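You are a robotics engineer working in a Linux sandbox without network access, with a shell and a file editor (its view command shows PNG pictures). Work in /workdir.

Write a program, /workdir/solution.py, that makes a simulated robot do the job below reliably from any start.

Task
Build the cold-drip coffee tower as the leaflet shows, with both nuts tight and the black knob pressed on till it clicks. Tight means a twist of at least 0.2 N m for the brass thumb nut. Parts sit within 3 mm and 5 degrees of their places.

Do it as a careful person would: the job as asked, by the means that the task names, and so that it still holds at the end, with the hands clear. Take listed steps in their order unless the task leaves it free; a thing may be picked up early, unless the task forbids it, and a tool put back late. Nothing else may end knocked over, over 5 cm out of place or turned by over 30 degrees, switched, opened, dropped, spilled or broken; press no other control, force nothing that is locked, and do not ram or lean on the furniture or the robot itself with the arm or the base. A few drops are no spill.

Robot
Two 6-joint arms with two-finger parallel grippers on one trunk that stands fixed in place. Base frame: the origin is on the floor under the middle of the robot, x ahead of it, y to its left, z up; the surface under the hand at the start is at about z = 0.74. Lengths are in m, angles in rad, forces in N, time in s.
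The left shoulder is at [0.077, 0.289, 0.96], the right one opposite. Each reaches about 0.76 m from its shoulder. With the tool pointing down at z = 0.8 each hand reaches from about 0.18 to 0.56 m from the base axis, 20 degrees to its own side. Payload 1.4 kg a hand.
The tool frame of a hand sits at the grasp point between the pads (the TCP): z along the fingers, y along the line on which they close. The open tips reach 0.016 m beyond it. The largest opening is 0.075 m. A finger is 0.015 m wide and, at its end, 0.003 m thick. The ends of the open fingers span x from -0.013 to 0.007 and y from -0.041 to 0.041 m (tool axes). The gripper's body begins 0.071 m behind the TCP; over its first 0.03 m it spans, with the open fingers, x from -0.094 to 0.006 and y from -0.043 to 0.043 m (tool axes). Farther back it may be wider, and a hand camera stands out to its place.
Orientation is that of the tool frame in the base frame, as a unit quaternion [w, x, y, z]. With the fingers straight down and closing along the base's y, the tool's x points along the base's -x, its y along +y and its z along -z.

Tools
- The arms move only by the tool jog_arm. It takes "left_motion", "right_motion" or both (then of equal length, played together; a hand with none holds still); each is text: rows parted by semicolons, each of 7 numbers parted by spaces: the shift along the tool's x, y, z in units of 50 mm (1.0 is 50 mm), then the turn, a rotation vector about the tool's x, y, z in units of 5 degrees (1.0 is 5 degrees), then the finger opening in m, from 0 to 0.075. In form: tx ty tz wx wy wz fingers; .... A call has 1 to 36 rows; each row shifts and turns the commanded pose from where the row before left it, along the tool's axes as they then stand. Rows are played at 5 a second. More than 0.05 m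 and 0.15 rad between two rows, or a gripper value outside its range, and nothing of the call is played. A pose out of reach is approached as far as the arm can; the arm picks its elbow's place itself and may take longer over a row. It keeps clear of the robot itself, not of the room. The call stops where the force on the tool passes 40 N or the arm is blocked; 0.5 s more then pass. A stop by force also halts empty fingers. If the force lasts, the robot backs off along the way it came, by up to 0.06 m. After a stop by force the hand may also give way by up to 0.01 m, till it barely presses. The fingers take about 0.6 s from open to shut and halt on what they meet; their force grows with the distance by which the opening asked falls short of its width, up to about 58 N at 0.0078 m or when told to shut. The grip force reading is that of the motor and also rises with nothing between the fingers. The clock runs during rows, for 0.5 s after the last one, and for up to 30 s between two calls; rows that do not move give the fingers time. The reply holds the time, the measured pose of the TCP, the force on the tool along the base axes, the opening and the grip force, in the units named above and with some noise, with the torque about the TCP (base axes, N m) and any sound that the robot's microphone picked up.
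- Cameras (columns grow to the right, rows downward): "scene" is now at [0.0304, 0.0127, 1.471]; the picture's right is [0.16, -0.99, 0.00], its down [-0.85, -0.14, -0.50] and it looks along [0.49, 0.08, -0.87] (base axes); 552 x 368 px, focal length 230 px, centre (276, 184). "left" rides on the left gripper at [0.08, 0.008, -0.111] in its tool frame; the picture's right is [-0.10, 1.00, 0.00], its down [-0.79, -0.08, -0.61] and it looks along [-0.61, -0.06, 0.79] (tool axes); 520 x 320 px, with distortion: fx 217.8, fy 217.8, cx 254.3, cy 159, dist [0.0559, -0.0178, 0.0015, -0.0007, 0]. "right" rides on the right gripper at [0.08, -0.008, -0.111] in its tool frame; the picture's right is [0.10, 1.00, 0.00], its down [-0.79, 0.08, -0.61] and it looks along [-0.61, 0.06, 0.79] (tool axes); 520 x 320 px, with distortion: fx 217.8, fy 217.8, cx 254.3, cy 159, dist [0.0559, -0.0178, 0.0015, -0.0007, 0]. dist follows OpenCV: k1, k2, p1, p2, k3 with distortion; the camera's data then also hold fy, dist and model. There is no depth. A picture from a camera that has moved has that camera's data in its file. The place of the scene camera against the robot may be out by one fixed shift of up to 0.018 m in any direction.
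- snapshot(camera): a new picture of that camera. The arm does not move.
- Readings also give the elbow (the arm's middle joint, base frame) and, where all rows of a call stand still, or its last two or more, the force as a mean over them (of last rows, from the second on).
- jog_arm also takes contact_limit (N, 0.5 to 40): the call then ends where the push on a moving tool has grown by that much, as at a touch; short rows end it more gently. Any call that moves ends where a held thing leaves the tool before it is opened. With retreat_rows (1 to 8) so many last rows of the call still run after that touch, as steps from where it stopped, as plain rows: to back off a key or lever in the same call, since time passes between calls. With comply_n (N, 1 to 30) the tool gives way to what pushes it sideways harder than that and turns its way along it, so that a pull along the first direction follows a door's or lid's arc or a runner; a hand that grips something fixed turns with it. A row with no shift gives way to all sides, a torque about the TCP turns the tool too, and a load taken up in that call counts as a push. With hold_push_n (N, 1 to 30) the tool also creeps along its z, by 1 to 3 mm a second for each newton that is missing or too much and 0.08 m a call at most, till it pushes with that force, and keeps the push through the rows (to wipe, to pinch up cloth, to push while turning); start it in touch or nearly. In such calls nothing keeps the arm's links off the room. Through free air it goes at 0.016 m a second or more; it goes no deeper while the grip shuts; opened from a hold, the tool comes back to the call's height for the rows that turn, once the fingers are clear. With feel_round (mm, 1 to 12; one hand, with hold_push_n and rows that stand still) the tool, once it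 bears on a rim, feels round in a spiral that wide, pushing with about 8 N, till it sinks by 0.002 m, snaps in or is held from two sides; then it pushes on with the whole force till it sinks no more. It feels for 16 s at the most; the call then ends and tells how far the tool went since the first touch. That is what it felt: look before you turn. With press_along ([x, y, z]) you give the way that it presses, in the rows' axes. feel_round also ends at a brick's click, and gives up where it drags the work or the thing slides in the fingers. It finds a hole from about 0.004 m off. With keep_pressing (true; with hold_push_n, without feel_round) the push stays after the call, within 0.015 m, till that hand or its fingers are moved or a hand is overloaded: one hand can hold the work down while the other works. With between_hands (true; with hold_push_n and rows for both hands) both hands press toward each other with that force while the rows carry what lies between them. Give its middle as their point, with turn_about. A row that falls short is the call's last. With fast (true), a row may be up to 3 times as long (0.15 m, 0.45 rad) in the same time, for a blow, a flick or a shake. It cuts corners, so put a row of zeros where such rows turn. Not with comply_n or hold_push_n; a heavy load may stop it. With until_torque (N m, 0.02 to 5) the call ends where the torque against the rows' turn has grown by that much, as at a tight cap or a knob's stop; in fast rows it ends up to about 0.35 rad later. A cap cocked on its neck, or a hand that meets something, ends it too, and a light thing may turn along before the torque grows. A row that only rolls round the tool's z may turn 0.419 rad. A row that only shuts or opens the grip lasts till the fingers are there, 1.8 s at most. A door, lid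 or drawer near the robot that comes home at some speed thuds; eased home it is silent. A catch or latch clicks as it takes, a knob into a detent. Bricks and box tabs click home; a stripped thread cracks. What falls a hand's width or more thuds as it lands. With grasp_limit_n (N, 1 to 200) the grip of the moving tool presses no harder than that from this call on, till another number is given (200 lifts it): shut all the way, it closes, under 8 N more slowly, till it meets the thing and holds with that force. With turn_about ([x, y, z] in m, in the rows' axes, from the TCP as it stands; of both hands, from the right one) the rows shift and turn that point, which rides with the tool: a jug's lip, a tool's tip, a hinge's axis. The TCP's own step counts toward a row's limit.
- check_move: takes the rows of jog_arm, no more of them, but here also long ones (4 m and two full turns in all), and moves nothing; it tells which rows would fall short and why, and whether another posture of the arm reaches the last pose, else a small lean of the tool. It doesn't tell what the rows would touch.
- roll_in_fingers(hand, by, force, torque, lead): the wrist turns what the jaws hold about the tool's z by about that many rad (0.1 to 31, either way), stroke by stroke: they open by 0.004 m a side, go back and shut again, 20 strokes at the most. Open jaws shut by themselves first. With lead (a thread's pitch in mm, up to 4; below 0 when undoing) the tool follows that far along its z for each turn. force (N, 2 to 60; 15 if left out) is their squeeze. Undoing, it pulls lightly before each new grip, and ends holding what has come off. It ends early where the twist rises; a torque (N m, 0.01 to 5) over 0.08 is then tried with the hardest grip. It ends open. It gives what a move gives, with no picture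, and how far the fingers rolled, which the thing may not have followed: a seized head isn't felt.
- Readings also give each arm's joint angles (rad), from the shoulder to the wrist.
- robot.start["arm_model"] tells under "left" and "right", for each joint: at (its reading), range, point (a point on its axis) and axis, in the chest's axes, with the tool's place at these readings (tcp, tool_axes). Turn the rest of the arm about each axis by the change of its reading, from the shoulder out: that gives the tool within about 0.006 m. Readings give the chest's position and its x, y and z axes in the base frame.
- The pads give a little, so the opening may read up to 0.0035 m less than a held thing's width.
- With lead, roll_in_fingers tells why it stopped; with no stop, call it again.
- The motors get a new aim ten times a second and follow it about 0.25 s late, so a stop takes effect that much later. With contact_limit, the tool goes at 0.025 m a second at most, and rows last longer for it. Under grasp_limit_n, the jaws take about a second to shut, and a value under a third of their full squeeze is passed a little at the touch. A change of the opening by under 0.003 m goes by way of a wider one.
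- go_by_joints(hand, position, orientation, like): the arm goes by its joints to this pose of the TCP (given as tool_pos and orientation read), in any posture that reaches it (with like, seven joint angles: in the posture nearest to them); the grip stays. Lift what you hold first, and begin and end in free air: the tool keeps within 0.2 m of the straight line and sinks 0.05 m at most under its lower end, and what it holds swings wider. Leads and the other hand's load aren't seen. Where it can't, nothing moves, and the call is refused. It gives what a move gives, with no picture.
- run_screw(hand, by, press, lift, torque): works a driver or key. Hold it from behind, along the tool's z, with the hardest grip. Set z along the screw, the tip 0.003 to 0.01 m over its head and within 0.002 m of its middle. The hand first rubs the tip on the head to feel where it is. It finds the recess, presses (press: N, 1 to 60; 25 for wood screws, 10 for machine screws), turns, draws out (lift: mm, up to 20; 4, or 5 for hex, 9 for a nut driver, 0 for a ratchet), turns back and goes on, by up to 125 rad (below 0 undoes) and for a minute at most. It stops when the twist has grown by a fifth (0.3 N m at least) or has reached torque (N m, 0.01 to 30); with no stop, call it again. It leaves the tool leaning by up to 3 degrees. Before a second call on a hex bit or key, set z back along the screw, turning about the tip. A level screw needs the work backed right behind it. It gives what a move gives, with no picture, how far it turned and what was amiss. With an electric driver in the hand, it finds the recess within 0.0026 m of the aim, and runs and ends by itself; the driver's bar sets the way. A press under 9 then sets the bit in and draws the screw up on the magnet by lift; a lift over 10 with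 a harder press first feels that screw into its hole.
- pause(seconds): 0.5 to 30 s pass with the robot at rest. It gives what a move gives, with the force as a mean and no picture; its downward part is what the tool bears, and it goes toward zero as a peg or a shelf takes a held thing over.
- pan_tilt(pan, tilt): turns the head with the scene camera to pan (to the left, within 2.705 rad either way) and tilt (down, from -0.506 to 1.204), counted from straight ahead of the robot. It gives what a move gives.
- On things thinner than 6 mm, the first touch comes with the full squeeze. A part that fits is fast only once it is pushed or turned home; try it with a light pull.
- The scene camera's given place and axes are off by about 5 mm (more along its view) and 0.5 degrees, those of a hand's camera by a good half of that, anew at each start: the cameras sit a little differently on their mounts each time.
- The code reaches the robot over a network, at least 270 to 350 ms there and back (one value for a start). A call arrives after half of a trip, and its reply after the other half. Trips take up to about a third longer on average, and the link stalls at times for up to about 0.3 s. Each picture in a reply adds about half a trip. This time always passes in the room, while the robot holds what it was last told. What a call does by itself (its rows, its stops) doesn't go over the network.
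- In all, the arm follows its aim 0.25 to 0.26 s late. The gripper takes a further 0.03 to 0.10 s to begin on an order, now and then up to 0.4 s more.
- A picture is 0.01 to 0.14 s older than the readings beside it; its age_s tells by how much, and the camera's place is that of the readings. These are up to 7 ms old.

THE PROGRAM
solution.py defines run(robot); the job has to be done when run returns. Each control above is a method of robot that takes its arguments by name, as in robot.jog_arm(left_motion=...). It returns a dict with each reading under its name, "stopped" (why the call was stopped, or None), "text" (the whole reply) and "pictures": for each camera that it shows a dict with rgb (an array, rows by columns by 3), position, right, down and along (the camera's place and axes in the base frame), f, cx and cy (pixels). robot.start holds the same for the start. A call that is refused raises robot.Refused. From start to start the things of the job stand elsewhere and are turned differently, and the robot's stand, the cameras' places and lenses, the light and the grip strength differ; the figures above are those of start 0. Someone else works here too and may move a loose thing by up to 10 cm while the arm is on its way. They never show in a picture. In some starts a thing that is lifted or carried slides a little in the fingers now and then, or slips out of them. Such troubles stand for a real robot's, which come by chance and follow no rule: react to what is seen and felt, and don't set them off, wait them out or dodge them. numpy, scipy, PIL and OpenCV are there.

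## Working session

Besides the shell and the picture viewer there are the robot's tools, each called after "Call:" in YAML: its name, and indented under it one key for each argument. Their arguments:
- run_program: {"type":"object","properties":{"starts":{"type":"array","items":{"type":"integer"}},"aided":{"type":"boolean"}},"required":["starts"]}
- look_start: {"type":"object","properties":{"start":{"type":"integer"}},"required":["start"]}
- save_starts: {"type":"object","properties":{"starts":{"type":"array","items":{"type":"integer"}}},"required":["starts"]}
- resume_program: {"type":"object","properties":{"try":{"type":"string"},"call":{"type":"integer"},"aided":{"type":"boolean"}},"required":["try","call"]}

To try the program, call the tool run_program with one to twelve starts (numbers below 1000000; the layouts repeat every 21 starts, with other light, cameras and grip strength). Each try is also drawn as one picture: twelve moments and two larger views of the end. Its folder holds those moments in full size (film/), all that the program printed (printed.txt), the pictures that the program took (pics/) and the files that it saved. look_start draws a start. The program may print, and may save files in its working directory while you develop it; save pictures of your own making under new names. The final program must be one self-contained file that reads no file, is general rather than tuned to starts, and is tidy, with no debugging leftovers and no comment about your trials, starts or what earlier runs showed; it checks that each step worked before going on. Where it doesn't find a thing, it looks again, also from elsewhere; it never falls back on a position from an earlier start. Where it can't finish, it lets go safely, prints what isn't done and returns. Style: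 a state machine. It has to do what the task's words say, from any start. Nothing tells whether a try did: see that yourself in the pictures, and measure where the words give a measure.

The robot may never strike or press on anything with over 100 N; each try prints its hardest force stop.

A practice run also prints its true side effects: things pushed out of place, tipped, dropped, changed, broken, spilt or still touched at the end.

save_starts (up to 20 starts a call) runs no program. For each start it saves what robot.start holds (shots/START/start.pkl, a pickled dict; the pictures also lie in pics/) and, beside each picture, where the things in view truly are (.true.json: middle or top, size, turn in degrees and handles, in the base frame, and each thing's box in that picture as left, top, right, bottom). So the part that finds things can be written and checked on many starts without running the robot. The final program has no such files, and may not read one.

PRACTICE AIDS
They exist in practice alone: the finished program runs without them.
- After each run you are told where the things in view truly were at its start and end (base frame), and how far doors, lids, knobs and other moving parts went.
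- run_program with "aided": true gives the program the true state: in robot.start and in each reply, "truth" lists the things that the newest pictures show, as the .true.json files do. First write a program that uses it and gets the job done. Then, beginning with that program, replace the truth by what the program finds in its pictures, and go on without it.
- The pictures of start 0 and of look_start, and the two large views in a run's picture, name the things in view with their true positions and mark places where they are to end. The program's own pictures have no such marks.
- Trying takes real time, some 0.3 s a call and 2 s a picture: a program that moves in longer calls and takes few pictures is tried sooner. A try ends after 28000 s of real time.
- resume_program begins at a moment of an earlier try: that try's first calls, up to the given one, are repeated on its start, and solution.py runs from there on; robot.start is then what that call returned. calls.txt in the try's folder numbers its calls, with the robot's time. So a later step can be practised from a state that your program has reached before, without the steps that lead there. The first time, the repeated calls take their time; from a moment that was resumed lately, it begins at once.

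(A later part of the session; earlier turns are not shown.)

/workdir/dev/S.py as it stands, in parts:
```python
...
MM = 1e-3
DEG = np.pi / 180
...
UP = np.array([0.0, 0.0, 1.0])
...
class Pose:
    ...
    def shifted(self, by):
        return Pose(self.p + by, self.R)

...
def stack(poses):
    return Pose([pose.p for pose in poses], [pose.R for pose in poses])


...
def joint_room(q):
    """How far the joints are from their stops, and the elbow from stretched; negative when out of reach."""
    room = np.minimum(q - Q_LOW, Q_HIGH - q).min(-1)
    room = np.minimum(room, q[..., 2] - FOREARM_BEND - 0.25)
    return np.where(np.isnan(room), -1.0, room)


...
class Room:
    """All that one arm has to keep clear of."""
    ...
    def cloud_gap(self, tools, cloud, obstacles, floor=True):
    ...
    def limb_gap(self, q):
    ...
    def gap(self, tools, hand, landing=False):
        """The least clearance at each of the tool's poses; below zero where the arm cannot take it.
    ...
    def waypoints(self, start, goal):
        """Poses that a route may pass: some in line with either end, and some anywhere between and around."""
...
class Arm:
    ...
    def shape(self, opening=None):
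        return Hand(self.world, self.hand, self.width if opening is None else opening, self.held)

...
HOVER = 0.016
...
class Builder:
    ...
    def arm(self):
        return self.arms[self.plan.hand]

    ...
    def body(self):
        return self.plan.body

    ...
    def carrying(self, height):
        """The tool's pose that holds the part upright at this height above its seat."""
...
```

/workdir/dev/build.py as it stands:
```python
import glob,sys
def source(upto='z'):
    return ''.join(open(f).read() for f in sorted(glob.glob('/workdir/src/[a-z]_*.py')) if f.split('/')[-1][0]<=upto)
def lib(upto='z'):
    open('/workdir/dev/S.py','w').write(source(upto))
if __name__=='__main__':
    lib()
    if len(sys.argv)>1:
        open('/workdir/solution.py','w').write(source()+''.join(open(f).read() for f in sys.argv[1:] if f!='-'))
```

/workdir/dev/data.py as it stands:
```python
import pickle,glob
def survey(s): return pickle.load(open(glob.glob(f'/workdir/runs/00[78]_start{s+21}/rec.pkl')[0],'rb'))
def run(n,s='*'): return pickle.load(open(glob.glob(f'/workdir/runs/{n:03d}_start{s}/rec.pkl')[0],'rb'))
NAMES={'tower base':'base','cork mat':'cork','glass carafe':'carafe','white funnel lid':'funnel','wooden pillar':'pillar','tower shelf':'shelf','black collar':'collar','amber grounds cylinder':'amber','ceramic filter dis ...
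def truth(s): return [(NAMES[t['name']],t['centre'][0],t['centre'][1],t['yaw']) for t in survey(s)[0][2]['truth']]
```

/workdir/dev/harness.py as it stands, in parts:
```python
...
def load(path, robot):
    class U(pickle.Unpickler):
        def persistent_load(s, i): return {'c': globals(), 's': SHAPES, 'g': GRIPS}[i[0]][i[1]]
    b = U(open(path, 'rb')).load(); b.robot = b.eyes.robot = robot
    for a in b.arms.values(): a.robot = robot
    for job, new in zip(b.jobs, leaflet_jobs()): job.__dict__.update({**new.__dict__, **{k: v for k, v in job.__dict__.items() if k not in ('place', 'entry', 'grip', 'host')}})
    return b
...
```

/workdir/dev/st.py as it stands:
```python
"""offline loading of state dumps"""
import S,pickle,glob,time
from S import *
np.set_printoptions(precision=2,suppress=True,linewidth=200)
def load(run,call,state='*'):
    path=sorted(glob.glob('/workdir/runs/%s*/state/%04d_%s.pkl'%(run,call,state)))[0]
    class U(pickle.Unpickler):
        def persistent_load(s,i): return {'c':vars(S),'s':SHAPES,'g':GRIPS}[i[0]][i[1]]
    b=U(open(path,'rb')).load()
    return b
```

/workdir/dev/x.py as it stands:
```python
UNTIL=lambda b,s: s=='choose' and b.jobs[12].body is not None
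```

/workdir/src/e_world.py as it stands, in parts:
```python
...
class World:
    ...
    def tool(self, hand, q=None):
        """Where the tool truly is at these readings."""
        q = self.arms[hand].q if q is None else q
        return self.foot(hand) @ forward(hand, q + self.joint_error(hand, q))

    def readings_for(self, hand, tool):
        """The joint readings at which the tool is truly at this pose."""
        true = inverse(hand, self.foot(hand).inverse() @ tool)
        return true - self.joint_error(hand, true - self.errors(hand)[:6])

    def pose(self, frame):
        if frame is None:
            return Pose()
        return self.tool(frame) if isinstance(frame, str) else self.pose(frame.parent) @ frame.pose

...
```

```bash
cd /workdir; cat src/h_arm.py src/i_plan.py
```

```text
# ---------------------------------------------------------------- driving an arm

STIFFNESS = np.array([80.0, 80, 80, 10, 10, 10])
LEAD = np.array([0, 0, 0, 0.7, 0.7, 0.7])
OPEN = 0.075


class Friction:
    """Learns for each joint the middle and the half width of the band in which its aim does not move it."""

    def __init__(self):
        self.x = np.c_[[0, -1, -4, 0, -1, 0], [7.5, 15, 17, 18, 13, 13]] * 1e-3
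        self.P = np.tile(np.diag([0.004, 0.002]) ** 2, (6, 1, 1))

    def aim(self, q, sense=0):
        return q + self.x[:, 0] + sense * self.x[:, 1]

    def forget(self, middle):
        self.P[:, 0, 0] += np.square(middle)
        self.P[:, 1, 1] += np.square(middle / 5)

    def learn(self, sense, short):
        """Takes in how far the joints stopped short after going in this sense."""
        H = np.c_[abs(sense), sense]
        PH = np.einsum("nij,nj->ni", self.P, H)
        gain = PH / ((H * PH).sum(1, keepdims=True) + 0.0027 ** 2)
        self.x += gain * np.clip(short, -0.02, 0.02)[:, None]
        self.P -= gain[:, :, None] * PH[:, None, :]


class Arm:
    """Takes one arm through true poses of its tool, aiming each joint ahead by what its friction holds back."""

    def __init__(self, robot, world, hand):
        self.robot, self.world, self.hand = robot, world, hand
        self.command, self.friction = self.q, Friction()
        self.opening, self.reply, self.heard = OPEN, robot.start, ""

    @property
    def q(self):
        return self.world.arms[self.hand].q

    @property
    def tool(self):
        return self.world.tool(self.hand)

    @property
    def width(self):
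        return self.world.arms[self.hand].opening

    @property
    def held(self):
        return next((body for body in self.world.present() if body.parent == self.hand), None)

    def reading(self, name):
        return np.array(self.reply[f"{self.hand}_{name}"])

    def shape(self, opening=None):
        return Hand(self.world, self.hand, self.width if opening is None else opening, self.held)

    def play(self, aims, openings=None, **options):
        """Sends joint aims as rows."""
        openings = np.broadcast_to(self.opening if openings is None else openings, len(aims))
        rows = []
        for aim_, opening in zip(aims, openings):
            before, after = forward(self.hand, self.command), forward(self.hand, aim_)
            count = int(max(norm(after.p - before.p) / 0.048, norm(rotvec(before.R.T @ after.R)) / 0.145)) + 1
            for pose in blend(before, after, np.arange(1, count + 1) / count):
                step = before.inverse() @ pose
                rows.append(" ".join(f"{x:.6f}" for x in (*step.p / 0.05, *rotvec(step.R) / (5 * DEG), opening)))
                before = pose
            self.command = aim_
        self.opening = openings[-1]
        for first in range(0, len(rows), 36):
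            self.reply = self.robot.jog_arm(**{self.hand + "_motion": ";".join(rows[first:first + 36])}, **options)
            self.world.read(self.reply)
            self.heard += self.reply["text"]
            if self.reply["stopped"]:
                self.command = self.q
                raise Trouble(f"the {self.hand} arm {self.reply['stopped']}")

    def aims(self, path):
        """Aims that draw the joints along a path of readings, and the sense in which each joint went last."""
        path = np.asarray(path)
        path = path + LEAD * np.diff(path, axis=0, append=path[-1:])
        at, sense, out = self.q, np.zeros(6), []
        for q in path:
            moves = (abs(q - at) > 0.0012) | ((q - at) * sense > 0)
            sense, at = np.where(moves, np.sign(q - at), sense), np.where(moves, q, at)
            out.append(self.friction.aim(at, sense))
        return out, sense, at

    def drive(self, path):
        """Follows joint readings through free air, one a row, and leaves the joints at ease."""
        self.friction.forget(0.0006 + 0.008 * min(norm(path[-1] - self.q), 0.8))
        aims, sense, end = self.aims(path)
        self.play(aims + [aims[-1]] * 2 + [self.friction.aim(end)])
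        note("DRIVE", self.hand, self.held and self.held.kind, *sense.astype(int), *(aims[-1] - self.q) / MM, *(end - self.q) / MM, *self.q)
        self.friction.learn(sense, end - self.q)

    def press(self, path, point, force, rest=3):
        """Follows joint readings while a force at a point builds up."""
        aims, load = self.aims(path)[0], self.load(point, force)
        self.play([aim_ + load * min((i + 1) / 3, 1) for i, aim_ in enumerate(aims + aims[-1:] * rest)])

    def load(self, point, force, torque=(0, 0, 0)):
        """The joints' offsets that exert a force at a point and a torque."""
        return jacobian(self.hand, self.q, point).T @ np.r_[force, torque] / STIFFNESS

    def readings(self, poses):
        path = self.world.readings_for(self.hand, poses)
        if joint_room(path).min() < -0.1:
            raise Trouble(f"the {self.hand} arm cannot reach that far")
        return path

    def line(self, *poses, pace=0.006):
        """Joint readings along straight ways through the poses, pace metres apart."""
        corners = [self.tool, *poses]
        return self.readings(join([blend(a, b, np.linspace(0, 1, int(way(a, b) / pace) + 2)[1:])
                                   for a, b in zip(corners, corners[1:])]))

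    def glide(self, *poses, pace=0.006):
        self.drive(self.line(*poses, pace=pace))

    def trim(self, point, shift, swing=None):
        """Steps of the shoulder and the wrist alone that shift a point, and perhaps swing the tool about the vertical."""
        joints, rows = ([1, 3, 4], [0, 1, 2]) if swing is None else ([1, 3, 4, 5], [0, 1, 2, 5])
        J, steps = jacobian(self.hand, self.q, point)[np.ix_(rows, joints)], np.zeros(6)
        steps[joints] = np.linalg.solve(J.T @ J + 1e-4 * np.eye(len(joints)), J.T @ np.r_[shift, swing or 0][:len(rows)])
        return steps

    def travel(self, goal, short_of=0.0):
        """Goes to the pose by a clear route, slowing down at corners and where it is narrow.

        It halts where the clearance falls below short_of for the rest of the route.
        """
        room, hand = Room(self.world, self.hand), self.shape()
        corners = room.route(self.tool, goal, hand)
        if corners is None:
            raise Trouble(f"no clear route for the {self.hand} arm")
        rows = []
        for a, b in zip(corners, corners[1:]):
            shares = np.linspace(0, 1, int(way(a, b) / 0.005) + 2)
            gap = room.gap(blend(a, b, shares), hand)
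            gap = np.min([np.roll(np.pad(gap, 3, "edge"), shift)[3:-3] for shift in range(-3, 4)], 0)
            pace = np.minimum(np.clip(1.1 * gap, 0.006, 0.03), 0.008 + 0.6 * way(a, b) * np.minimum(shares, 1 - shares))
            time = np.r_[0, np.cumsum(np.diff(shares) * way(a, b) / pace[1:])]
            rows.append(blend(a, b, np.interp(np.linspace(0, time[-1], int(time[-1]) + 2)[1:], time, shares)))
        rows = join(rows)
        if short_of:
            rows = rows[:1 + max(np.nonzero(room.gap(rows, hand) >= short_of)[0], default=0)]
        self.drive(self.readings(rows))

    def fingers(self, opening, force=None):
        """Sets the opening with the joints at ease."""
        options = {} if force is None else {"grasp_limit_n": force}
        self.play([self.friction.aim(self.q)] * 2, [self.opening, opening], **options)


# ---------------------------------------------------------------- what goes where, and how it is held

class Grip:
    """How a kind of part is held, in mm: its width there, and the height of the fingertips or of the pads' middle.

    The fingertips may land on the tower while the part is still short of its seat by drop.
    """

    def __init__(self, width, tips=None, pads=None, pitches=range(-10, 46, 5), force=20, lift=25, drop=0, inside=False):
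        self.width, self.tips, self.pads, self.force = width * MM, tips, pads, force
        self.pitches, self.lift, self.drop, self.inside = np.array(pitches) * DEG, lift * MM, drop * MM, inside
        self.opening = 0.004 if inside else min(self.width + 0.016, OPEN)
        self.release = self.width if inside else self.width + 0.003

    def tool(self, pitch):
        """The tool's pose in the part's frame."""
        R = aim(0, pitch)
        if self.pads:
            return Pose(MM * (self.pads * UP - R @ [0, 0, 5]), R)
        across = 1.75 + 3.5 * np.sin(pitch)
        sunk = max((7.5 - across) * np.sin(pitch), (-4 - across) * np.sin(pitch))
        return Pose(MM * ((self.tips + sunk) * UP - R @ [across, 0, 16]), R)


GRIPS = {
    "cork": Grip(59.6, tips=3.5, drop=1.5), "carafe": Grip(58, pads=44, pitches=range(0, 61, 5)),
    "funnel": Grip(57.6, tips=5.5, drop=0.5), "pillar": Grip(17.6, pads=77, pitches=range(20, 81, 5), force=30, lift=55),
    "shelf": Grip(30, tips=1.5, inside=True), "collar": Grip(49.6, tips=7, drop=1),
    "amber": Grip(52, pads=52, pitches=range(0, 61, 5)), "filter": Grip(12, tips=33),
    "dish": Grip(51.6, tips=5, drop=0.5), "nut": Grip(26, tips=3), "flask": Grip(58, pads=63, pitches=range(0, 66, 5)),
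    "needle": Grip(11.2, pads=61, pitches=range(25, 81, 5), lift=40), "lid": Grip(58, tips=4.5, drop=1),
    "knob": Grip(23.3, tips=12, force=40),
}


class Job:
    """One part's place in the base's frame, in mm. It first meets the tower when it is entry above that place."""

    def __init__(self, name, kind, x, z, entry, host=None):
        self.name, self.kind, self.host = name, kind, host
        self.place, self.entry, self.grip = np.array([x, 0, z]) * MM, entry * MM, GRIPS[kind]
        self.body = None


def leaflet_jobs():
    def on_rods(name, kind, z):
        return [Job(f"{name} {n}", kind, x, z, ROD_TOP - z) for n, x in ((1, -ROD_X), (2, ROD_X))]

    return [Job("cork mat", "cork", 0, 18, 5), Job("carafe", "carafe", 0, 27.5, 0),
            Job("funnel lid", "funnel", 0, 79, 6, "carafe"), *on_rods("lower pillar", "pillar", 18),
            Job("lower shelf", "shelf", 0, 108, 126), Job("lower collar", "collar", 0, 110, 8, "lower shelf"),
            Job("amber cylinder", "amber", 0, 108.5, 17.5, "lower collar"),
            Job("filter disc", "filter", 0, 128.5, 45.5, "amber cylinder"),
            Job("drip dish", "dish", 0, 168.7, 5.3, "amber cylinder"), *on_rods("upper pillar", "pillar", 118),
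            Job("upper shelf", "shelf", 0, 208, 26), *on_rods("nut", "nut", 218),
            Job("upper collar", "collar", 0, 210, 8, "upper shelf"),
            Job("water flask", "flask", 0, 208.5, 17.5, "upper collar"),
            Job("needle", "needle", 0, 228.5, 82.5, "water flask"), Job("wooden lid", "lid", 0, 280.8, 27.7, "needle"),
            Job("knob", "knob", 0, 294.5, 14, "needle")]


YAWS = np.arange(-180, 180, 6) * DEG
HOVER = 0.016


def height_of(body):
    return max(top_of(piece, Pose()) for piece in body.pieces if piece.solid)


def clearing_height(body, hold):
    """How far the tool rises from its hold until the fingertips are well above the part."""
    return height_of(body) - hold.outward(np.array(FINGER_SECTIONS[0]) * MM)[:, 2].min() + 0.012


class Plan:
    """A hand, its hold on a part, and the tool's headings where it takes the part and where it leaves it."""

    def __init__(self, cost, hand, body, hold, take_yaw, leave_yaw):
        self.cost, self.hand, self.body, self.hold = cost, hand, body, hold
        self.take_yaw, self.leave_yaw = take_yaw, leave_yaw

    def tool(self, point, yaw):
        return Pose(point, turn(2, yaw)) @ self.hold


def least_gap(room, tools, hand, shifts, gap, landing=False):
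    """Lessens each gap that is still open to the least one at these shifts of the tool."""
    gap = gap.copy()
    for shift in shifts:
        live = gap > 0
        if live.any():
            gap[live] = np.minimum(gap[live], room.gap(tools.shifted(shift)[live], hand, landing))
    return gap


def way_out_gap(room, tools, hand, gap):
    """The same for the best of some straight ways up and back from each pose."""
    back, best = np.cross(tools.R[..., 1], -UP), 0 * gap - 1
    for rise in (np.pi / 2, 0.9, 0.1):
        along = np.cos(rise) * back + np.sin(rise) * UP
        wanted = np.where(best < np.minimum(gap, 0.012), gap, -1)
        first = least_gap(room, tools, hand, [0.035 * along, 0.07 * along], wanted)
        out = room.gap(tools.shifted(0.07 * along), hand) >= 0.02 if (first > 0).any() else False
        rest = least_gap(room, tools, hand, [0.1 * along, 0.13 * along], np.where(out, -1, first))
        best = np.maximum(best, np.where(out, first, rest))
    return best


def column_costs(room, tools, stages):
    """For each tool pose, the cost of going straight up and then away; stages are (hand's shape, heights, landing)."""
    gap, play = np.full(len(tools.p), WIDE), np.ones(len(tools.p))
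    for _, heights, _ in stages:
        for height in (min(heights), max(heights)):
            play = np.minimum(play, joint_room(room.world.readings_for(room.hand, tools.shifted(height * UP))))
    gap[play <= JOINT_MARGIN] = -1
    for hand, heights, landing in stages:
        gap = least_gap(room, tools, hand, np.outer(heights, UP), gap, landing)
    gap = way_out_gap(room, tools.shifted(heights[-1] * UP), hand, gap)
    q = room.world.readings_for(room.hand, tools)
    cost = (0.009 / (np.maximum(gap, 0) + 0.002)) ** 2 + 0.025 / np.maximum(play, 0.01) + 0.1 * (q[:, 4] - np.pi / 2) ** 2
    return np.where(gap > 0, cost + 0.05 * q[:, 5] ** 2 + 0.15 * q[:, 5] ** 4, np.inf)


def steps_up(height):
    return np.linspace(0, height, int(height / 0.02) + 2)


def take_costs(world, hand, body, grip, hold, yaws):
    tools = Pose(world.pose(body).p, turn(2, yaws)) @ hold
    clear = clearing_height(body, hold)
    empty, full = Hand(world, hand, grip.opening), Hand(world, hand, grip.width, body, hold.inverse())
    return column_costs(Room(world, hand, [body], alone=True), tools,
                        [(empty, steps_up(clear), True), (full, [grip.lift], False), (empty, [clear], False)])


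def leave_costs(world, hand, body, grip, hold, yaws, seat, entry):
    tools = Pose(seat + grip.drop * UP, turn(2, yaws)) @ hold
    empty = Hand(world, hand, grip.release)
    top = max(entry + HOVER, clearing_height(body, hold))
    return column_costs(Room(world, hand, [body], alone=True), tools, [(empty, steps_up(top), True)])


def plans(world, body, grip, seat, entry):
    """Ways to take the body and set it on the seat, the best first."""
    found = []
    for hand in SIDE:
        for pitch in grip.pitches:
            hold = grip.tool(pitch)
            take = take_costs(world, hand, body, grip, hold, YAWS)
            if np.isinf(take.min()):
                continue
            yaws = YAWS + wrap(seat.yaw - (0 if body.round else world.pose(body).yaw), np.pi)
            leave = leave_costs(world, hand, body, grip, hold, yaws, seat.p, entry)
            if body.round:
                i, j = take.argmin(), leave.argmin()
            else:
                i, flip = np.unravel_index((take[:, None] + np.c_[leave, np.roll(leave, len(YAWS) // 2)]).argmin(),
                                           (len(YAWS), 2))
                j = i - flip * (len(YAWS) // 2)
            cost = take[i] + leave[j] + 0.8 * (pitch - 0.2) ** 2
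            if np.isfinite(cost):
                found.append(Plan(cost, hand, body, hold, YAWS[i], yaws[j]))
                found[-1].note = (round(pitch / DEG), round(take[i], 1), round(leave[j], 1))
    return sorted(found, key=lambda plan: plan.cost)


def lookout(world, hand, tool):
    """A free pose well above this one, from which the hand's camera sees what is about."""
    back = np.cross(tool.R[:, 1], -UP)
    poses = tool.shifted(np.array([length * (np.cos(rise) * back + np.sin(rise) * UP)
                                   for length in (0.09, 0.07, 0.12, 0.05, 0.03, 0) for rise in (1.57, 1.1, 0.6)]))
    return poses[np.minimum(Room(world, hand).gap(poses, Hand(world, hand, OPEN)), 0.015).argmax()]


def watching_pose(world, hand, points, worker_ways):
    """A pose from which this hand's camera sees the points from the side, clear of the other hand's work."""
    worker = OTHER[hand]
    target, lens = points.mean(0), world.mount(hand)
    distance, pitch, yaw = (a.ravel() for a in np.meshgrid((0.25, 0.3, 0.36, 0.44), np.arange(10, 71, 15) * DEG, YAWS[::2]))
    sight = aim(yaw, pitch + 30 * DEG)[..., 2]
    tools = Pose(target - distance[:, None] * sight - aim(yaw, pitch) @ lens.p, aim(yaw, pitch))
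    own = unit((target - (worker_ways[0] @ world.mount(worker)).p)[:2])
    merit = (0.1 + (sight[:, 0] * own[1] - sight[:, 1] * own[0]) ** 2) / distance ** 1.5
    now, ahead = world.posture(), []
    for tool in worker_ways:
        world.set_posture({worker: (world.readings_for(worker, tool), world.arms[worker].opening)})
        ahead.append(world.robot_pieces(worker))
    world.set_posture(now)
    room = Room(world, hand, extra=sum(ahead, []))
    merit *= np.minimum(tools.p[:, 2], (tools @ lens).p[:, 2]) > TABLE_Z + 0.115
    merit[merit > 0] *= room.gap(tools[merit > 0], Hand(world, hand, OPEN)) > 0.022
    covers = ahead[0] + world.pieces([body for body in world.present() if body.parent != worker])
    best = [i for i in np.argsort(-merit)[:25] if merit[i] > 0]
    for i in best:
        eye = (tools[i] @ lens).p
        merit[i] *= 0.05 + 1 - hidden(points + 0.035 * unit(eye - points), eye, covers).mean()
    return tools[max(best, key=lambda i: merit[i])] if best else None
```

```bash
cd /workdir; cat src/j_build.py; for r in runs/017_start2*; do echo $r; tail -n 25 $r/log.txt | cut -c1-200; done
```

```text
# ---------------------------------------------------------------- keeping track of the table

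IN_HAND = np.array([0.0015, 0.0003, 0.0015, 0.012, 0.05, 0.012])
SLIDE = np.array([0.001, 0, 0.001, 0.004, 0.025, 0.004])


def note(*words):
    pass


def fit_of(sightings):
    weights = [min(len(s.X), 60) for s in sightings]
    return np.dot(weights, [s.fit for s in sightings]) / (sum(weights) + 3)


class Eyes:
    """Takes pictures and keeps the world's parts in line with them."""

    def __init__(self, robot, world):
        self.robot, self.world = robot, world
        self.views, self.seen, self.moved = [], {}, []

    def picture(self, camera):
        return self.world.view(camera, self.robot.snapshot(camera=camera)["pictures"][camera])

    def study(self, views, only=None):
        self.seen = {body: seen for body, seen in self.seen.items() if only and body not in only}
        for view in views:
            for body, sighting in self.world.see(view, only).items():
                self.seen.setdefault(body, []).append(sighting)

    def fit(self, body):
        return fit_of(self.seen.get(body, []))

    def in_sight(self, body):
        return any(len(s.X) >= 25 and s.share > 0.3 for s in self.seen.get(body, []))

    def amiss(self, body):
        return self.in_sight(body) and max(s.fit for s in self.seen[body]) < 0.4

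    def family(self, body):
        return [body] + [other for other in self.world.present() if other.parent is body]

    def look(self, *cameras):
        """Takes pictures, and seeks what they do not show at its place."""
        self.views = [self.picture(camera) for camera in cameras]
        self.study(self.views)
        for body in self.world.present():
            if body.known and self.amiss(body):
                before = self.world.pose(body)
                if self.refit(body) or body.parent is None and self.refind(body):
                    note("MOVED", body.kind, (self.world.pose(body).p - before.p) / MM, self.fit(body))
                    if way(before, self.world.pose(body)) > 0.005:
                        self.moved.append(body)
                else:
                    note("amiss", body.kind, self.fit(body))

    def attempt(self, body, change):
        """Keeps a change to the body only if the pictures then show it well."""
        saved, seen = self.world.save(), dict(self.seen)
        if change():
            self.study(self.views, self.family(body))
            if self.in_sight(body) and max(s.fit for s in self.seen[body]) > 0.55:
                return True
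        self.world.restore(saved)
        self.seen = seen
        return False

    def refit(self, body):
        if body.parent in SIDE:
            sigma = 7 * SLIDE
        elif body.parent is None:
            sigma = spread(0.007, 0, 0, 0 if body.round else 0.08)
        else:
            sigma = spread(0.003, 0.003, 0.08, 0)
        return self.attempt(body, lambda: self.world.loosen(body, sigma) or True)

    def refind(self, body):
        near = norm(grid_points(0) - self.world.pose(body).p) < 0.13

        def seek():
            body.known = False
            return Finder(self.world, self.views).find(body, near & (self.world.table.inside(grid_points(0)) > 0))
        return self.attempt(body, seek)

    def seek(self, views):
        """Seeks all parts whose place is unknown."""
        finder = Finder(self.world, views)
        self.world.table = finder.table()
        allowed = self.world.table.inside(grid_points(0)) > -0.01
        for body in self.world.bodies:
            if not body.known:
                finder.find(body, allowed)


# ---------------------------------------------------------------- the state machine

def tool_at(x, y, z, yaw, pitch):
    return Pose((x, y, z), aim(yaw * DEG, pitch * DEG))


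PARKED = {"left": tool_at(0.28, 0.3, 1.09, -5, 20), "right": tool_at(0.3, -0.42, 1.07, 5, 20)}
SURVEY = [{"left": tool_at(0.36, 0.31, 1.1, -15, 25), "right": tool_at(0.36, -0.26, 1.1, 25, 25)},
          {"left": tool_at(0.24, 0.26, 1.0, -10, 0), "right": tool_at(0.24, -0.1, 1.0, 15, 0)},
          {"left": tool_at(0.32, 0.27, 1.02, -50, 15), "right": tool_at(0.32, -0.12, 1.02, 50, 15)}]


class Builder:
    """Each state is a method that returns the next state."""

    def __init__(self, robot):
        self.robot, self.world = robot, World(robot.start)
        self.arms = {hand: Arm(robot, self.world, hand) for hand in SIDE}
        self.eyes = Eyes(robot, self.world)
        self.jobs, self.job, self.plan = leaflet_jobs(), None, None
        world = self.world
        for kind in PROBES:
            for _ in range(max(1, sum(job.kind == kind for job in self.jobs))):
                world.add(kind)
        self.base, rack = world.of_kind("base")[0], world.of_kind("rack")[0]
        for x, y in PEGS:
            world.put(world.add("pillar"), rack, Pose(np.array([x, y, RACK_TOP]) * MM), spread(4e-4, 1e-4, 4e-3, 1e-3))
        world.put(world.add("needle"), rack, Pose(np.array([*SOCKET, SOCKET_TOP]) * MM), spread(4e-4, 1e-4, 8e-3, 1e-3))

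    @property
    def arm(self):
        return self.arms[self.plan.hand]

    @property
    def helper(self):
        return self.arms[OTHER[self.plan.hand]]

    @property
    def body(self):
        return self.plan.body

    @property
    def host(self):
        return next((job.body for job in self.jobs if job.name == self.job.host), None)

    # -- places

    def seat(self):
        """Where the present job's part belongs: in line with the part that takes it, or at its place on the base."""
        seat = self.world.pose(self.base) @ Pose(self.job.place)
        if self.host:
            seat.p[:2] = self.world.pose(self.host).outward(UP[None] * height_of(self.host))[0, :2]
        return seat

    def taking(self, height=0.0):
        return self.plan.tool(self.world.pose(self.body).p + height * UP, self.plan.take_yaw)

    def carrying(self, height):
        """The tool's pose that holds the part upright at this height above its seat."""
        seat, held = self.seat(), self.body.pose
        R = turn(2, self.plan.leave_yaw) @ self.plan.hold.R
        R = rot(np.cross(R @ held.R[:, 2], seat.R[:, 2])) @ R
        if not self.body.round:
            R = turn(2, wrap(seat.yaw - Pose(R=R @ held.R).yaw, np.pi)) @ R
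        return Pose(seat.p + height * seat.R[:, 2] - R @ held.p, R)

    @property
    def point(self):
        return self.world.pose(self.body).p

    def offset(self):
        """The part's place against its seat."""
        return self.point - self.seat().p

    def park(self, arm):
        if way(arm.tool, PARKED[arm.hand]) > 0.03:
            arm.travel(PARKED[arm.hand])

    def look(self):
        self.eyes.look(self.arm.hand, self.helper.hand)

    def touched(self):
        """Allows for the tower and the held part having been shifted by a touch."""
        self.world.loosen(self.base, spread(0.0012, 0, 0, 0.008))
        if self.host:
            self.world.loosen(self.host, spread(0.0006, 0, 0, 0))
        if self.arm.held:
            self.world.loosen(self.body, SLIDE)

    # -- states

    def survey(self):
        eyes, views = self.eyes, []
        for poses in SURVEY:
            for hand, arm in self.arms.items():
                arm.travel(poses[hand])
            cameras = [*SIDE] if views else ["scene", *SIDE]
            views += [eyes.picture(camera) for camera in cameras]
            if len(views) == 3:
                eyes.seek(views[:1])
            eyes.study(views[-len(cameras):])
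            for body, sightings in eyes.seen.items():
                body.sightings = getattr(body, "sightings", []) + sightings
        for body in self.world.present():
            if body.parent is None and fit_of(getattr(body, "sightings", [])) < 0.5:
                body.known = False
        for body in self.world.bodies + [f for a in self.world.arms.values() for f in a.fingers]:
            body.sightings = []
        eyes.seek(views)
        return self.choose

    def choose(self):
        self.job = next((job for job in self.jobs if job.body is None), None)
        if self.job is None:
            return None
        seat = self.seat()
        options = [plan for body in self.world.present() if body.kind == self.job.kind and not body.built
                   for plan in plans(self.world, body, self.job.grip, seat, self.job.entry)]
        if not options:
            raise Trouble("no way to take the part to its place")
        self.plan = min(options, key=lambda plan: plan.cost)
        note("PLAN", self.job.name, self.plan.hand, *self.plan.note, self.plan.take_yaw / DEG, self.plan.leave_yaw / DEG)
        self.park(self.helper)
        return self.approach

    def approach(self):
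        """Looks at the part from well above, then from just over it."""
        arm, grip = self.arm, self.job.grip
        clear = clearing_height(self.body, self.plan.hold) + 0.004
        arm.travel(lookout(self.world, arm.hand, self.taking(clear)))
        arm.fingers(grip.opening)
        self.eyes.moved = []
        self.eyes.look(arm.hand, "scene")
        if not self.eyes.moved:
            arm.travel(self.taking(clear))
            self.eyes.look(arm.hand)
        note("approach", self.eyes.fit(self.body), (arm.tool.p - self.taking(clear).p) / MM)
        if self.eyes.moved:
            return self.choose
        if self.eyes.amiss(self.body):
            raise Trouble("the part is not where it was")
        return self.grasp

    def grasp(self):
        arm, grip, body = self.arm, self.job.grip, self.body
        arm.glide(self.taking(clearing_height(body, self.plan.hold) - 0.005), self.taking(0.0015), pace=0.005)
        for _ in range(5):
            miss = self.taking().p - arm.tool.p
            note("grasp miss", miss / MM)
            if norm(miss[:2]) < 0.0015 and abs(miss[2]) < 0.001:
                break
            arm.drive([arm.q + arm.trim(arm.tool.p, miss)])
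        before = arm.tool
        arm.fingers(grip.width + 0.02 if grip.inside else 0, grip.force)
        note("width", arm.width / MM, arm.reading("grasp_force"), (arm.tool.p - before.p) / MM)
        if abs(arm.width - grip.width) > 0.005:
            raise Trouble("the fingers did not close on the part")
        held = arm.tool.inverse() @ self.world.pose(body)
        held.p[1] = 0
        self.world.put(body, arm.hand, held, IN_HAND)
        arm.friction.forget(0.005)
        arm.glide(arm.tool.shifted(grip.lift * UP))
        return self.carry

    def carry(self):
        arm, job = self.arm, self.job
        arm.travel(self.carrying(job.entry + HOVER), short_of=0.012)
        hover, seat = self.carrying(job.entry + HOVER), self.seat()
        mouth = seat.p + UP * (job.entry + np.linspace(-0.02, 0.03, 11))[:, None]
        pose = watching_pose(self.world, self.helper.hand, mouth, [self.carrying(job.entry), hover, self.carrying(0), arm.tool])
        if pose is not None:
            if self.helper.opening < OPEN:
                self.helper.fingers(OPEN)
            self.helper.travel(pose)
        self.look()
        note("carry", self.eyes.fit(self.body), self.offset() / MM, self.body.pose.p / MM, self.world.pose(self.body).tilt / DEG)
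        if way(arm.tool, hover) > 0.008:
            arm.travel(self.carrying(job.entry + HOVER))
            self.world.loosen(self.body, SLIDE)
        self.pecks = 0
        return self.align

    def aiming_steps(self):
        """Joint steps that take the part to the mouth of its seat."""
        swing = None if self.body.round else wrap(self.seat().yaw - self.world.pose(self.body).yaw, np.pi)
        return self.arm.trim(self.point, self.job.entry * UP - self.offset() + self.aside, swing)

    def align(self):
        """Sets the wrist so that a dip of the shoulder alone takes the part through the mouth of its seat."""
        arm, job = self.arm, self.job
        arm.glide(self.carrying(job.entry + 0.005), pace=0.004)
        self.look()
        if norm(self.offset()[:2]) > 0.003 or self.world.pose(self.body).tilt > 2 * DEG:
            arm.glide(self.carrying(job.entry + 0.005), pace=0.004)
        self.aside = np.r_[np.exp(2.4j * self.pecks).real, np.exp(2.4j * self.pecks).imag, 0] * 0.0008 * max(self.pecks - 1, 0) ** 0.6
        for _ in range(8):
            steps = self.aiming_steps()
            dip = jacobian(arm.hand, arm.q, self.point)[2, 1]
            height = -steps[1] * dip
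            note("align", self.eyes.fit(self.body), self.offset() / MM, self.world.pose(self.body).tilt / DEG, steps / MM,
                 self.world.doubt(self.body, self.base, self.point) / MM)
            steps[1] = 0 if 0.002 < height < 0.008 else (0.004 - height) / dip
            steps[abs(steps) < [0, 0, 0, 0.0018, 0.0022, 0.005]] = 0
            if not steps.any():
                break
            arm.drive([arm.q + steps])
        return self.enter

    def enter(self):
        arm, job = self.arm, self.job
        dip = jacobian(arm.hand, arm.q, self.point)[2, 1]
        step = (job.entry - 0.004 - self.offset()[2]) / dip * np.eye(6)[1]
        arm.press(arm.q + np.outer(np.arange(1, 6) / 5, step), self.point, [0, 0, 0], rest=1)
        note("enter", self.offset() / MM - [0, 0, job.entry / MM], arm.reading("wrist_force"))
        depth = max(job.entry - 0.008, 0)
        for force in (1.5, 3.0):
            if self.offset()[2] < depth + job.grip.drop + 0.0015 and (depth or force > 2):
                break
            arm.press(arm.line(self.carrying(depth), pace=0.003), self.point, -force * UP)
            note("press", self.offset() / MM - [0, 0, job.entry / MM], arm.reading("wrist_force"))
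        self.touched()
        if self.offset()[2] > max(job.entry - 0.0025, job.grip.drop + 0.0015):
            self.pecks += 1
            if self.pecks > 8:
                raise Trouble("the part does not go in")
            arm.glide(arm.tool.shifted(0.005 * UP))
            return self.align
        return self.lower if depth else self.release

    def lower(self):
        arm, job = self.arm, self.job
        arm.press(arm.line(self.carrying(0.006), self.carrying(0.003), pace=0.007), self.point, [0, 0, 0])
        note("lower", self.offset() / MM, arm.reading("wrist_force"))
        arm.press(arm.line(self.carrying(0), pace=0.003), self.point, -2.0 * UP)
        note("lower2", self.offset() / MM, arm.reading("wrist_force"))
        return self.release

    def release(self):
        arm, grip, body = self.arm, self.job.grip, self.body
        pose = self.world.pose(self.base).inverse() @ self.world.pose(body)
        room = Room(self.world, arm.hand, [body])
        openings = [0.012] if grip.inside else np.minimum(grip.width + np.arange(2, 14) * MM, OPEN)
        arm.fingers(max(openings, key=lambda opening: min(
            room.gap(stack([arm.tool]), Hand(self.world, arm.hand, opening), True)[0], abs(opening - grip.width) / 2)))
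        self.world.put(body, self.base, Pose([*pose.p[:2], self.job.place[2]], turn(2, pose.yaw)),
                       spread(0.0015, 0.002, 0.05, 1e-3 if body.round else 0.01))
        arm.friction.forget(0.005)
        arm.glide(arm.tool.shifted(clearing_height(body, self.plan.hold) * UP), pace=0.004)
        self.touched()
        return self.check

    def check(self):
        self.look()
        body = self.body
        note("CHECK", self.job.name, self.eyes.fit(body), (body.pose.p - self.job.place) / MM,
             body.pose.tilt / DEG, self.world.doubt(body, self.base, self.point) / MM)
        self.job.body, body.built = body, True
        return self.choose
runs/017_start22
35 83 align 0.63 [0.3 0.5 8.2] 1.34 [ 0.   7.3  0.  -3.3 -0.3  0. ] [0.4 0.5 0.8]
36 84 align 0.63 [0.7 1.4 8.4] 1.30 [0.  7.6 0.  0.2 0.4 0. ] [0.4 0.4 0.8]
37 86 enter [-0.9 -1.7 -4.2] [-0.6 -1.2  1.1]
38 89 press [-0.1  0.3 -4.6] [ 0.8  2.4 -0.5]
42 93 CHECK cork mat 0.86 [ 0.7  0.4 -0.2] 0.83 [0.2 0.2 0.4]
42 93 PLAN carafe right 60 0.70 2.00 48.00 -11.29
49 116 approach 0.50 [0.8 0.  0.3]
50 120 grasp miss [ 0.6  0.2 -1.1]
51 122 grasp miss [-1.8 -0.6 -2.2]
52 124 grasp miss [-0.8 -0.3 -1.4]
53 125 grasp miss [-0.8 -0.3 -1.4]
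54 127 grasp miss [-0.7 -0.3 -1.3]
56 131 width 56.80 15.5 [0.1 0.  0.2]
57 134 Traceback (most recent call last):
  File "solution.py", line 2128, in run
    state = b.step(state) if hasattr(b, 'step') else state()
                                                     ~~~~~^^
  File "solution.py", line 1964, in carry
    arm.travel(self.carrying(job.entry + HOVER), short_of=0.012)
    ~~~~~~~~~~^^^^^^^^^^^^^^^^^^^^^^^^^^^^^^^^^^^^^^^^^^^^^^^^^^
  File "solution.py", line 1484, in travel
    raise Trouble(f"no clear route for the {self.hand} arm")
<run_path>.Trouble: no clear route for the right arm

57 134 END real 166 cpu 24
runs/017_start23
13 27 PLAN cork mat left 15 0.20 5.10 -48.00 -5.94
20 46 approach 0.72 [-1.3  0.1  0.2]
21 50 grasp miss [ 0.2  0.4 -1.2]
22 52 grasp miss [ 0.6 -0.2  0.2]
23 54 width 58.90 19.5 [-0.1 -0.2  0. ]
28 68 carry 0.71 [-76.9   7.4 142. ] [ 2.5 -0.2 19.7] 2.19
28 68 Traceback (most recent call last):
  File "solution.py", line 2128, in run
    state = b.step(state) if hasattr(b, 'step') else state()
                                                     ~~~~~^^
  File "solution.py", line 1975, in carry
    arm.travel(self.carrying(job.entry + HOVER))
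    ~~~~~~~~~~^^^^^^^^^^^^^^^^^^^^^^^^^^^^^^^^^^
  File "solution.py", line 1484, in travel
    raise Trouble(f"no clear route for the {self.hand} arm")
<run_path>.Trouble: no clear route for the left arm

28 68 END real 84 cpu 14
runs/017_start24
13 27 PLAN cork mat left 15 0.20 6.70 -42.00 1.78
20 45 approach 0.77 [0.  2.1 0.1]
21 49 grasp miss [-1.9  1.1 -2.2]
22 50 grasp miss [ 1.5 -1.9  1. ]
23 52 grasp miss [ 0.9 -0.6  0.3]
24 54 width 57.90 18.7 [0.3 0.1 0. ]
29 69 carry 0.75 [-77.6  -3.5 140.1] [ 1.9 -0.  18.9] 2.75
29 69 Traceback (most recent call last):
  File "solution.py", line 2128, in run
    state = b.step(state) if hasattr(b, 'step') else state()
                                                     ~~~~~^^
  File "solution.py", line 1975, in carry
    arm.travel(self.carrying(job.entry + HOVER))
    ~~~~~~~~~~^^^^^^^^^^^^^^^^^^^^^^^^^^^^^^^^^^
  File "solution.py", line 1484, in travel
    raise Trouble(f"no clear route for the {self.hand} arm")
<run_path>.Trouble: no clear route for the left arm

29 69 END real 87 cpu 14
```

```bash
cd /workdir; ls start0/pics tmp | head -80; ls runs/017_start23 runs/017_start23/state runs/017_start22/state; cat dev/show.py dev/viz.py dev/t5.py
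```

```text
start0/pics:
000_left.json
000_left.png
000_right.json
000_right.png
000_scene.json
000_scene.png

tmp:
a.png
b.png
c.png
kin0.py
o1.txt
o2.txt
s0.png
s1.png
s10.png
s11.png
v0.pkl
v12.pkl
v15.pkl
v18.pkl
v3.pkl
v6.pkl
v9.pkl
w0.pkl
w1.pkl
w10.pkl
w11.pkl
w12.pkl
w13.pkl
w14.pkl
w15.pkl
w16.pkl
w17.pkl
w18.pkl
w19.pkl
w2.pkl
w3.pkl
w4.pkl
w5.pkl
w6.pkl
w7.pkl
w8.pkl
w9.pkl
runs/017_start22/state:
0000_survey.pkl
0013_choose.pkl
0014_approach.pkl
0020_grasp.pkl
0024_carry.pkl
0029_align.pkl
0036_enter.pkl
0038_release.pkl
0040_check.pkl
0042_choose.pkl
0043_approach.pkl
0049_grasp.pkl
0057_carry.pkl

runs/017_start23:
calls.txt
drive.txt
film
film.png
log.txt
pics
printed.txt
rec.pkl
see
solution.py
state

runs/017_start23/state:
0000_survey.pkl
0013_choose.pkl
0014_approach.pkl
0020_grasp.pkl
0024_carry.pkl
"""show.py RUN [k] n1 n2 ... : overlays of the pictures taken at those calls"""
import sys,glob,pickle,cv2,numpy as np
d=sorted(glob.glob('/workdir/runs/%s*'%sys.argv[1]))[-1];args=sys.argv[2:];raw='raw' in args;crop=[a[2:] for a in args if a.startswith('c=')];args=[a for a in args if a[0].isdigit()]
F=sorted(glob.glob(d+'/see/*.pkl'));num=lambda f:int(f.split('/')[-1][:4]);fs=[]
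for a in args:
    lo,hi=(a.split('-')*2)[:2] if '-' not in a else a.split('-');fs+=[f for f in F if int(lo)<=num(f)<=int(hi)]
ims=[]
for f in fs:
    cam,png,dots=pickle.load(open(f,'rb'));im=cv2.imdecode(png,1)[:,:,::-1];H,W=im.shape[:2];sg=1 if cam=='scene' else -1
    if crop:
        P=[p for (k,_),(p,fit) in dots.items() if k==crop[0]]
        if not P: continue
        p=max(P,key=len);c=(p.min(0)+p.max(0))/2;h=max(np.ptp(p,axis=0).max()/2*1.25+8,30);size=(400,400);s=200/h
    else: k=1.5 if len(fs)<=4 else 1;size=(int(520*k),int(320*k));s=k;c=np.array([W,H])/2-.5
    M=np.array([[sg*s,0,size[0]/2-sg*s*c[0]],[0,sg*s,size[1]/2-sg*s*c[1]]])
    im=cv2.warpAffine(im,M,size,flags=cv2.INTER_CUBIC);im=(255*(im/255.)**.75).astype(np.uint8)
    if not raw:
        for (k,_),(p,fit) in dots.items():
            for x,y in p@M[:,:2].T+M[:,2]: cv2.circle(im,(int(round(x)),int(round(y))),1 if s>2.5 else 0,(0,0,255) if fit>=.4 else (255,0,255),-1)
    cv2.putText(im,'%d %s'%(num(f),cam),(4,16),0,.55,(0,255,255),2);ims.append(im)
cols=min(len(ims),4 if crop else 2 if len(fs)<=4 else 3)
while len(ims)%cols: ims.append(ims[0]*0)
cv2.imwrite('/workdir/tmp/a.png',np.vstack([np.hstack(ims[i:i+cols]) for i in range(0,len(ims),cols)]))
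from S import *
import data,time,pickle
np.set_printoptions(precision=2,suppress=True,linewidth=200)
def draw(w,v,res=None,k=2,gam=.75,occ=False):
    im=cv2.resize(v.rgb[:,:,::-1],None,fx=k,fy=k,interpolation=cv2.INTER_CUBIC);im=(255*(im/255.)**gam).astype(np.uint8)
    if res is None: res={s.body:s for s in w.sightings(v)}
    if occ:
        for o,pc,pose in v.occluders:
            if isinstance(pc,Limb):
                for X in pose.outward(np.array([pc.a,pc.a+pc.run])):
                    z=v.pose.inward(X)[2]
                    if z>.03: cv2.circle(im,tuple(int(x*k) for x in v.project(X)),int(k*v.focal*pc.radius/z),(0,255,0),1)
            elif o is None or (isinstance(o,Body) and o.slot is None):
                X=pose.outward(pc.skin(.01));X=X[v.shows(X)]
                for p in v.project(X): cv2.circle(im,(int((p[0]+.5)*k),int((p[1]+.5)*k)),0,(0,255,255),-1)
    for b,s in res.items():
        for p in v.project(w.pose(b).outward(s.X)): cv2.circle(im,(int((p[0]+.5)*k),int((p[1]+.5)*k)),1 if k>3 else 0,(0,0,255) if s.fit>=.4 or s.fit==0 else (255,0,255),-1)
    return im if v.camera=='scene' else im[::-1,::-1].copy()
def zoom(v,pieces,pose,size=390,pad=8,dots=True):
    X,t,n=v.outline(pieces,pose,2.5);P=pose.outward(X+3e-4*n);keep=v.shows(P);keep[keep]=~v.hidden(P[keep]);uv=v.project(pose.outward(X[keep]))
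    if not len(uv): return np.zeros((size,size,3),np.uint8)
    c=(uv.min(0)+uv.max(0))/2;h=np.ptp(uv,axis=0).max()/2+pad;s=size/2/h*(1 if v.camera=='scene' else -1)
    M=np.array([[s,0,size/2-s*c[0]],[0,s,size/2-s*c[1]]])
    im=cv2.warpAffine(v.rgb[:,:,::-1],M,(size,size),flags=cv2.INTER_CUBIC);im=(255*(im/255.)**.7).astype(np.uint8)
    if dots:
      for p in uv@M[:,:2].T+M[:,2]: cv2.circle(im,(int(round(p[0])),int(round(p[1]))),1,(0,0,255),-1)
    return im
def sheet(ims,cols,out='/workdir/tmp/a.png'):
    h=max(i.shape[0] for i in ims);w=max(i.shape[1] for i in ims)
    ims=[cv2.copyMakeBorder(i,0,h-i.shape[0],0,w-i.shape[1],0) for i in ims]
    while len(ims)%cols: ims.append(ims[0]*0)
    cv2.imwrite(out,np.vstack([np.hstack(ims[i:i+cols]) for i in range(0,len(ims),cols)]))
def topview(v,z,x0,x1,y0,y1,res,frame=Pose()):
    gx,gy=np.meshgrid(np.arange(x1,x0,-res),np.arange(y1,y0,-res),indexing='ij')
    X=frame.outward(np.stack([gx,gy,0*gx+z],-1).reshape(-1,3));uv=v.project(X).reshape(*gx.shape,2).astype(np.float32)
    return cv2.remap(v.rgb[:,:,::-1].copy(),uv,None,cv2.INTER_CUBIC)
def truth_world(rec,s):
    w=World(rec[0][2]);T=data.truth(s)
    P=np.array([t[1:3] for t in T if t[0]=='pillar']);yaw=[t[3] for t in T if t[0]=='pillar'][0]*DEG
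    rack=w.add('rack');w.put(rack,None,standing(*P.mean(0),yaw),spread(3e-4,1e-4,1e-3,.01))
    for x,y in PEGS: w.put(w.add('pillar'),rack,Pose((x*MM,y*MM,RACK_TOP*MM)),spread(3e-4,1e-4,3e-3,1e-3))
    w.put(w.add('needle'),rack,Pose(np.r_[SOCKET,SOCKET_TOP]*MM),spread(3e-4,1e-4,5e-3,1e-3))
    for k,x,y,yaw in T:
        if k!='pillar': w.put(w.add(k),None,standing(x,y,yaw*DEG),spread(3e-4,1e-4,1e-3,.01))
    return w
def replay(w,rec,each):
    for i,(n,kw,r) in enumerate(rec[1:]):
        if 'left_tool_pos' in r: w.read(r)
        if n=='snapshot':
            each(w.view(kw['camera'],r['pictures'][kw['camera']]))
from viz import *
import sys,t3
def world(s):
    w=pickle.load(open(f'../tmp/w{s}.pkl','rb'));fresh=World(data.survey(s)[0][2])
    for h in SIDE: w.arms[h].fingers,w.arms[h].palm=fresh.arms[h].fingers,fresh.arms[h].palm
    for b in w.bodies: b.pieces=SHAPES[b.kind]
    return w
if __name__=='__main__':
  for s in map(int,sys.argv[1:]):
    w=world(s);base=w.of_kind('base')[0];out=[];t=time.time()
    for job in leaflet_jobs():
        seat=w.pose(base)@Pose(job.place);C=[b for b in w.of_kind(job.kind) if not b.built]
        P=sorted([p for b in C for p in plans(w,b,job.grip,seat,job.entry)],key=lambda p:p.cost)
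        b=P[0].body if P else C[0];w.put(b,base,Pose(job.place),spread(1e-3,1e-3,.01,.01));b.built=True
        out.append(job.kind[:4]+(':%s%d %.1f+%.1f'%(P[0].hand[0],*P[0].note) if P else ':NONE'))
    print(s,'%.0fs'%(time.time()-t),' '.join(out),flush=True)
```

View /workdir/start0/pics/000_scene.png

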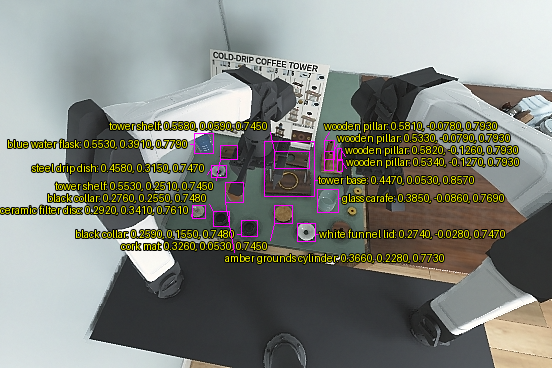

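```bash
cd /workdir/dev; python3 build.py harness.py x.py; cat > t6.py <<'E'
from st import *
b=load('017_start22',57)
w=b.world;arm=b.arm;job=b.job
room,hand=Room(w,arm.hand),arm.shape()
goal=b.carrying(job.entry+HOVER)
print('q now',arm.q,'goal',w.readings_for(arm.hand,goal),joint_room(w.readings_for(arm.hand,goal)))
print(room.gap(stack([arm.tool,goal]),hand), b.body.pose.p, b.body.pose.tilt)
for nm in ('tips','back','load'):
    for o in room.obstacles:
        g=room.cloud_gap(stack([arm.tool,goal]),getattr(hand,nm),[o],False)
        if g.min()<0.01: print(nm,type(o[0]).__name__,o[1].p,g)
print(room.limb_gap(w.readings_for(arm.hand,stack([arm.tool,goal]))))
print(w.pose(b.base).p,w.pose(b.base).yaw/DEG, goal.p)
E
python3 t6.py
```

```text
q now [ 0.23  0.22  2.84 -0.89  1.04 -0.31] goal [1.13 0.71 1.67 0.38 2.56 1.15] 0.5490070906652185
[0.03 0.01] [0.04 0.   0.03] 2.087803016669559
back Turned [0.37 0.07 0.74] [0.03 0.01]
back Turned [0.37 0.07 0.74] [0.03 0.01]
[0.21 0.07]
[0.37 0.07 0.74] 78.69609998444047 [0.37 0.07 0.83]
```

```bash
cd /workdir/dev; cat >> t6.py <<'E'
start=arm.tool
for end in (start,goal):
  back=np.cross(end.R[:,1],-UP)
  for rise in (0,.5,1,1.57):
    al=np.cos(rise)*back+np.sin(rise)*UP
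    P=end.shifted(np.outer(np.arange(0,.2,.02),al))
    print(rise,room.gap(P,hand)/MM, joint_room(w.readings_for(arm.hand,P)))
nodes=room.waypoints(start,goal);g=room.gap(nodes,hand);print((g>.02).sum(),(g>.007).sum(),(g==-1).sum())
print(start.p, w.tool('left').p)
E
python3 t6.py
```

```text
q now [ 0.23  0.22  2.84 -0.89  1.04 -0.31] goal [1.13 0.71 1.67 0.38 2.56 1.15] 0.5490070906652185
[0.03 0.01] [0.04 0.   0.03] 2.087803016669559
back Turned [0.37 0.07 0.74] [0.03 0.01]
back Turned [0.37 0.07 0.74] [0.03 0.01]
[0.21 0.07]
[0.37 0.07 0.74] 78.69609998444047 [0.37 0.07 0.83]
0 [   27.99    27.99    27.99 -1000.   -1000.   -1000.   -1000.   -1000.     -34.49   -48.02] [ 0.21  0.15  0.1   0.05  0.01 -0.01 -0.01  0.01  0.07  0.14]
0.5 [27.99 30.   30.   30.   27.35 15.65  3.88 -7.96 -3.28  6.31] [0.21 0.16 0.13 0.11 0.1  0.11 0.13 0.17 0.23 0.3 ]
1 [27.99 30.   30.   30.   30.   30.   30.   30.   30.   30.  ] [0.21 0.19 0.19 0.19 0.21 0.24 0.29 0.34 0.4  0.46]
1.57 [27.99 30.   30.   30.   30.   30.   30.   30.   30.   30.  ] [0.21 0.23 0.25 0.29 0.34 0.39 0.45 0.51 0.58 0.65]
0 [  6.37  12.27  -7.47 -27.2  -46.92 -62.1  -63.77 -63.77 -63.77 -63.77] [0.55 0.53 0.52 0.51 0.51 0.48 0.39 0.3  0.21 0.13]
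0.5 [  6.37  14.85  -2.3  -19.43 -25.42 -15.83  -6.24   3.35  12.94  10.58] [0.55 0.54 0.52 0.52 0.51 0.5  0.46 0.39 0.29 0.18]
1 [ 6.37 14.46 11.25  0.89  3.55 20.38 30.   28.31 21.92 28.32] [0.55 0.54 0.53 0.53 0.52 0.52 0.51 0.46 0.35 0.24]
1.57 [ 6.37  6.38  6.39 10.53 15.78 18.12 21.89 23.4  24.98 25.63] [0.55 0.55 0.55 0.55 0.55 0.55 0.55 0.55 0.55 0.54]
197 286 34
[ 0.36 -0.16  0.82] [0.28 0.3  1.09]
```

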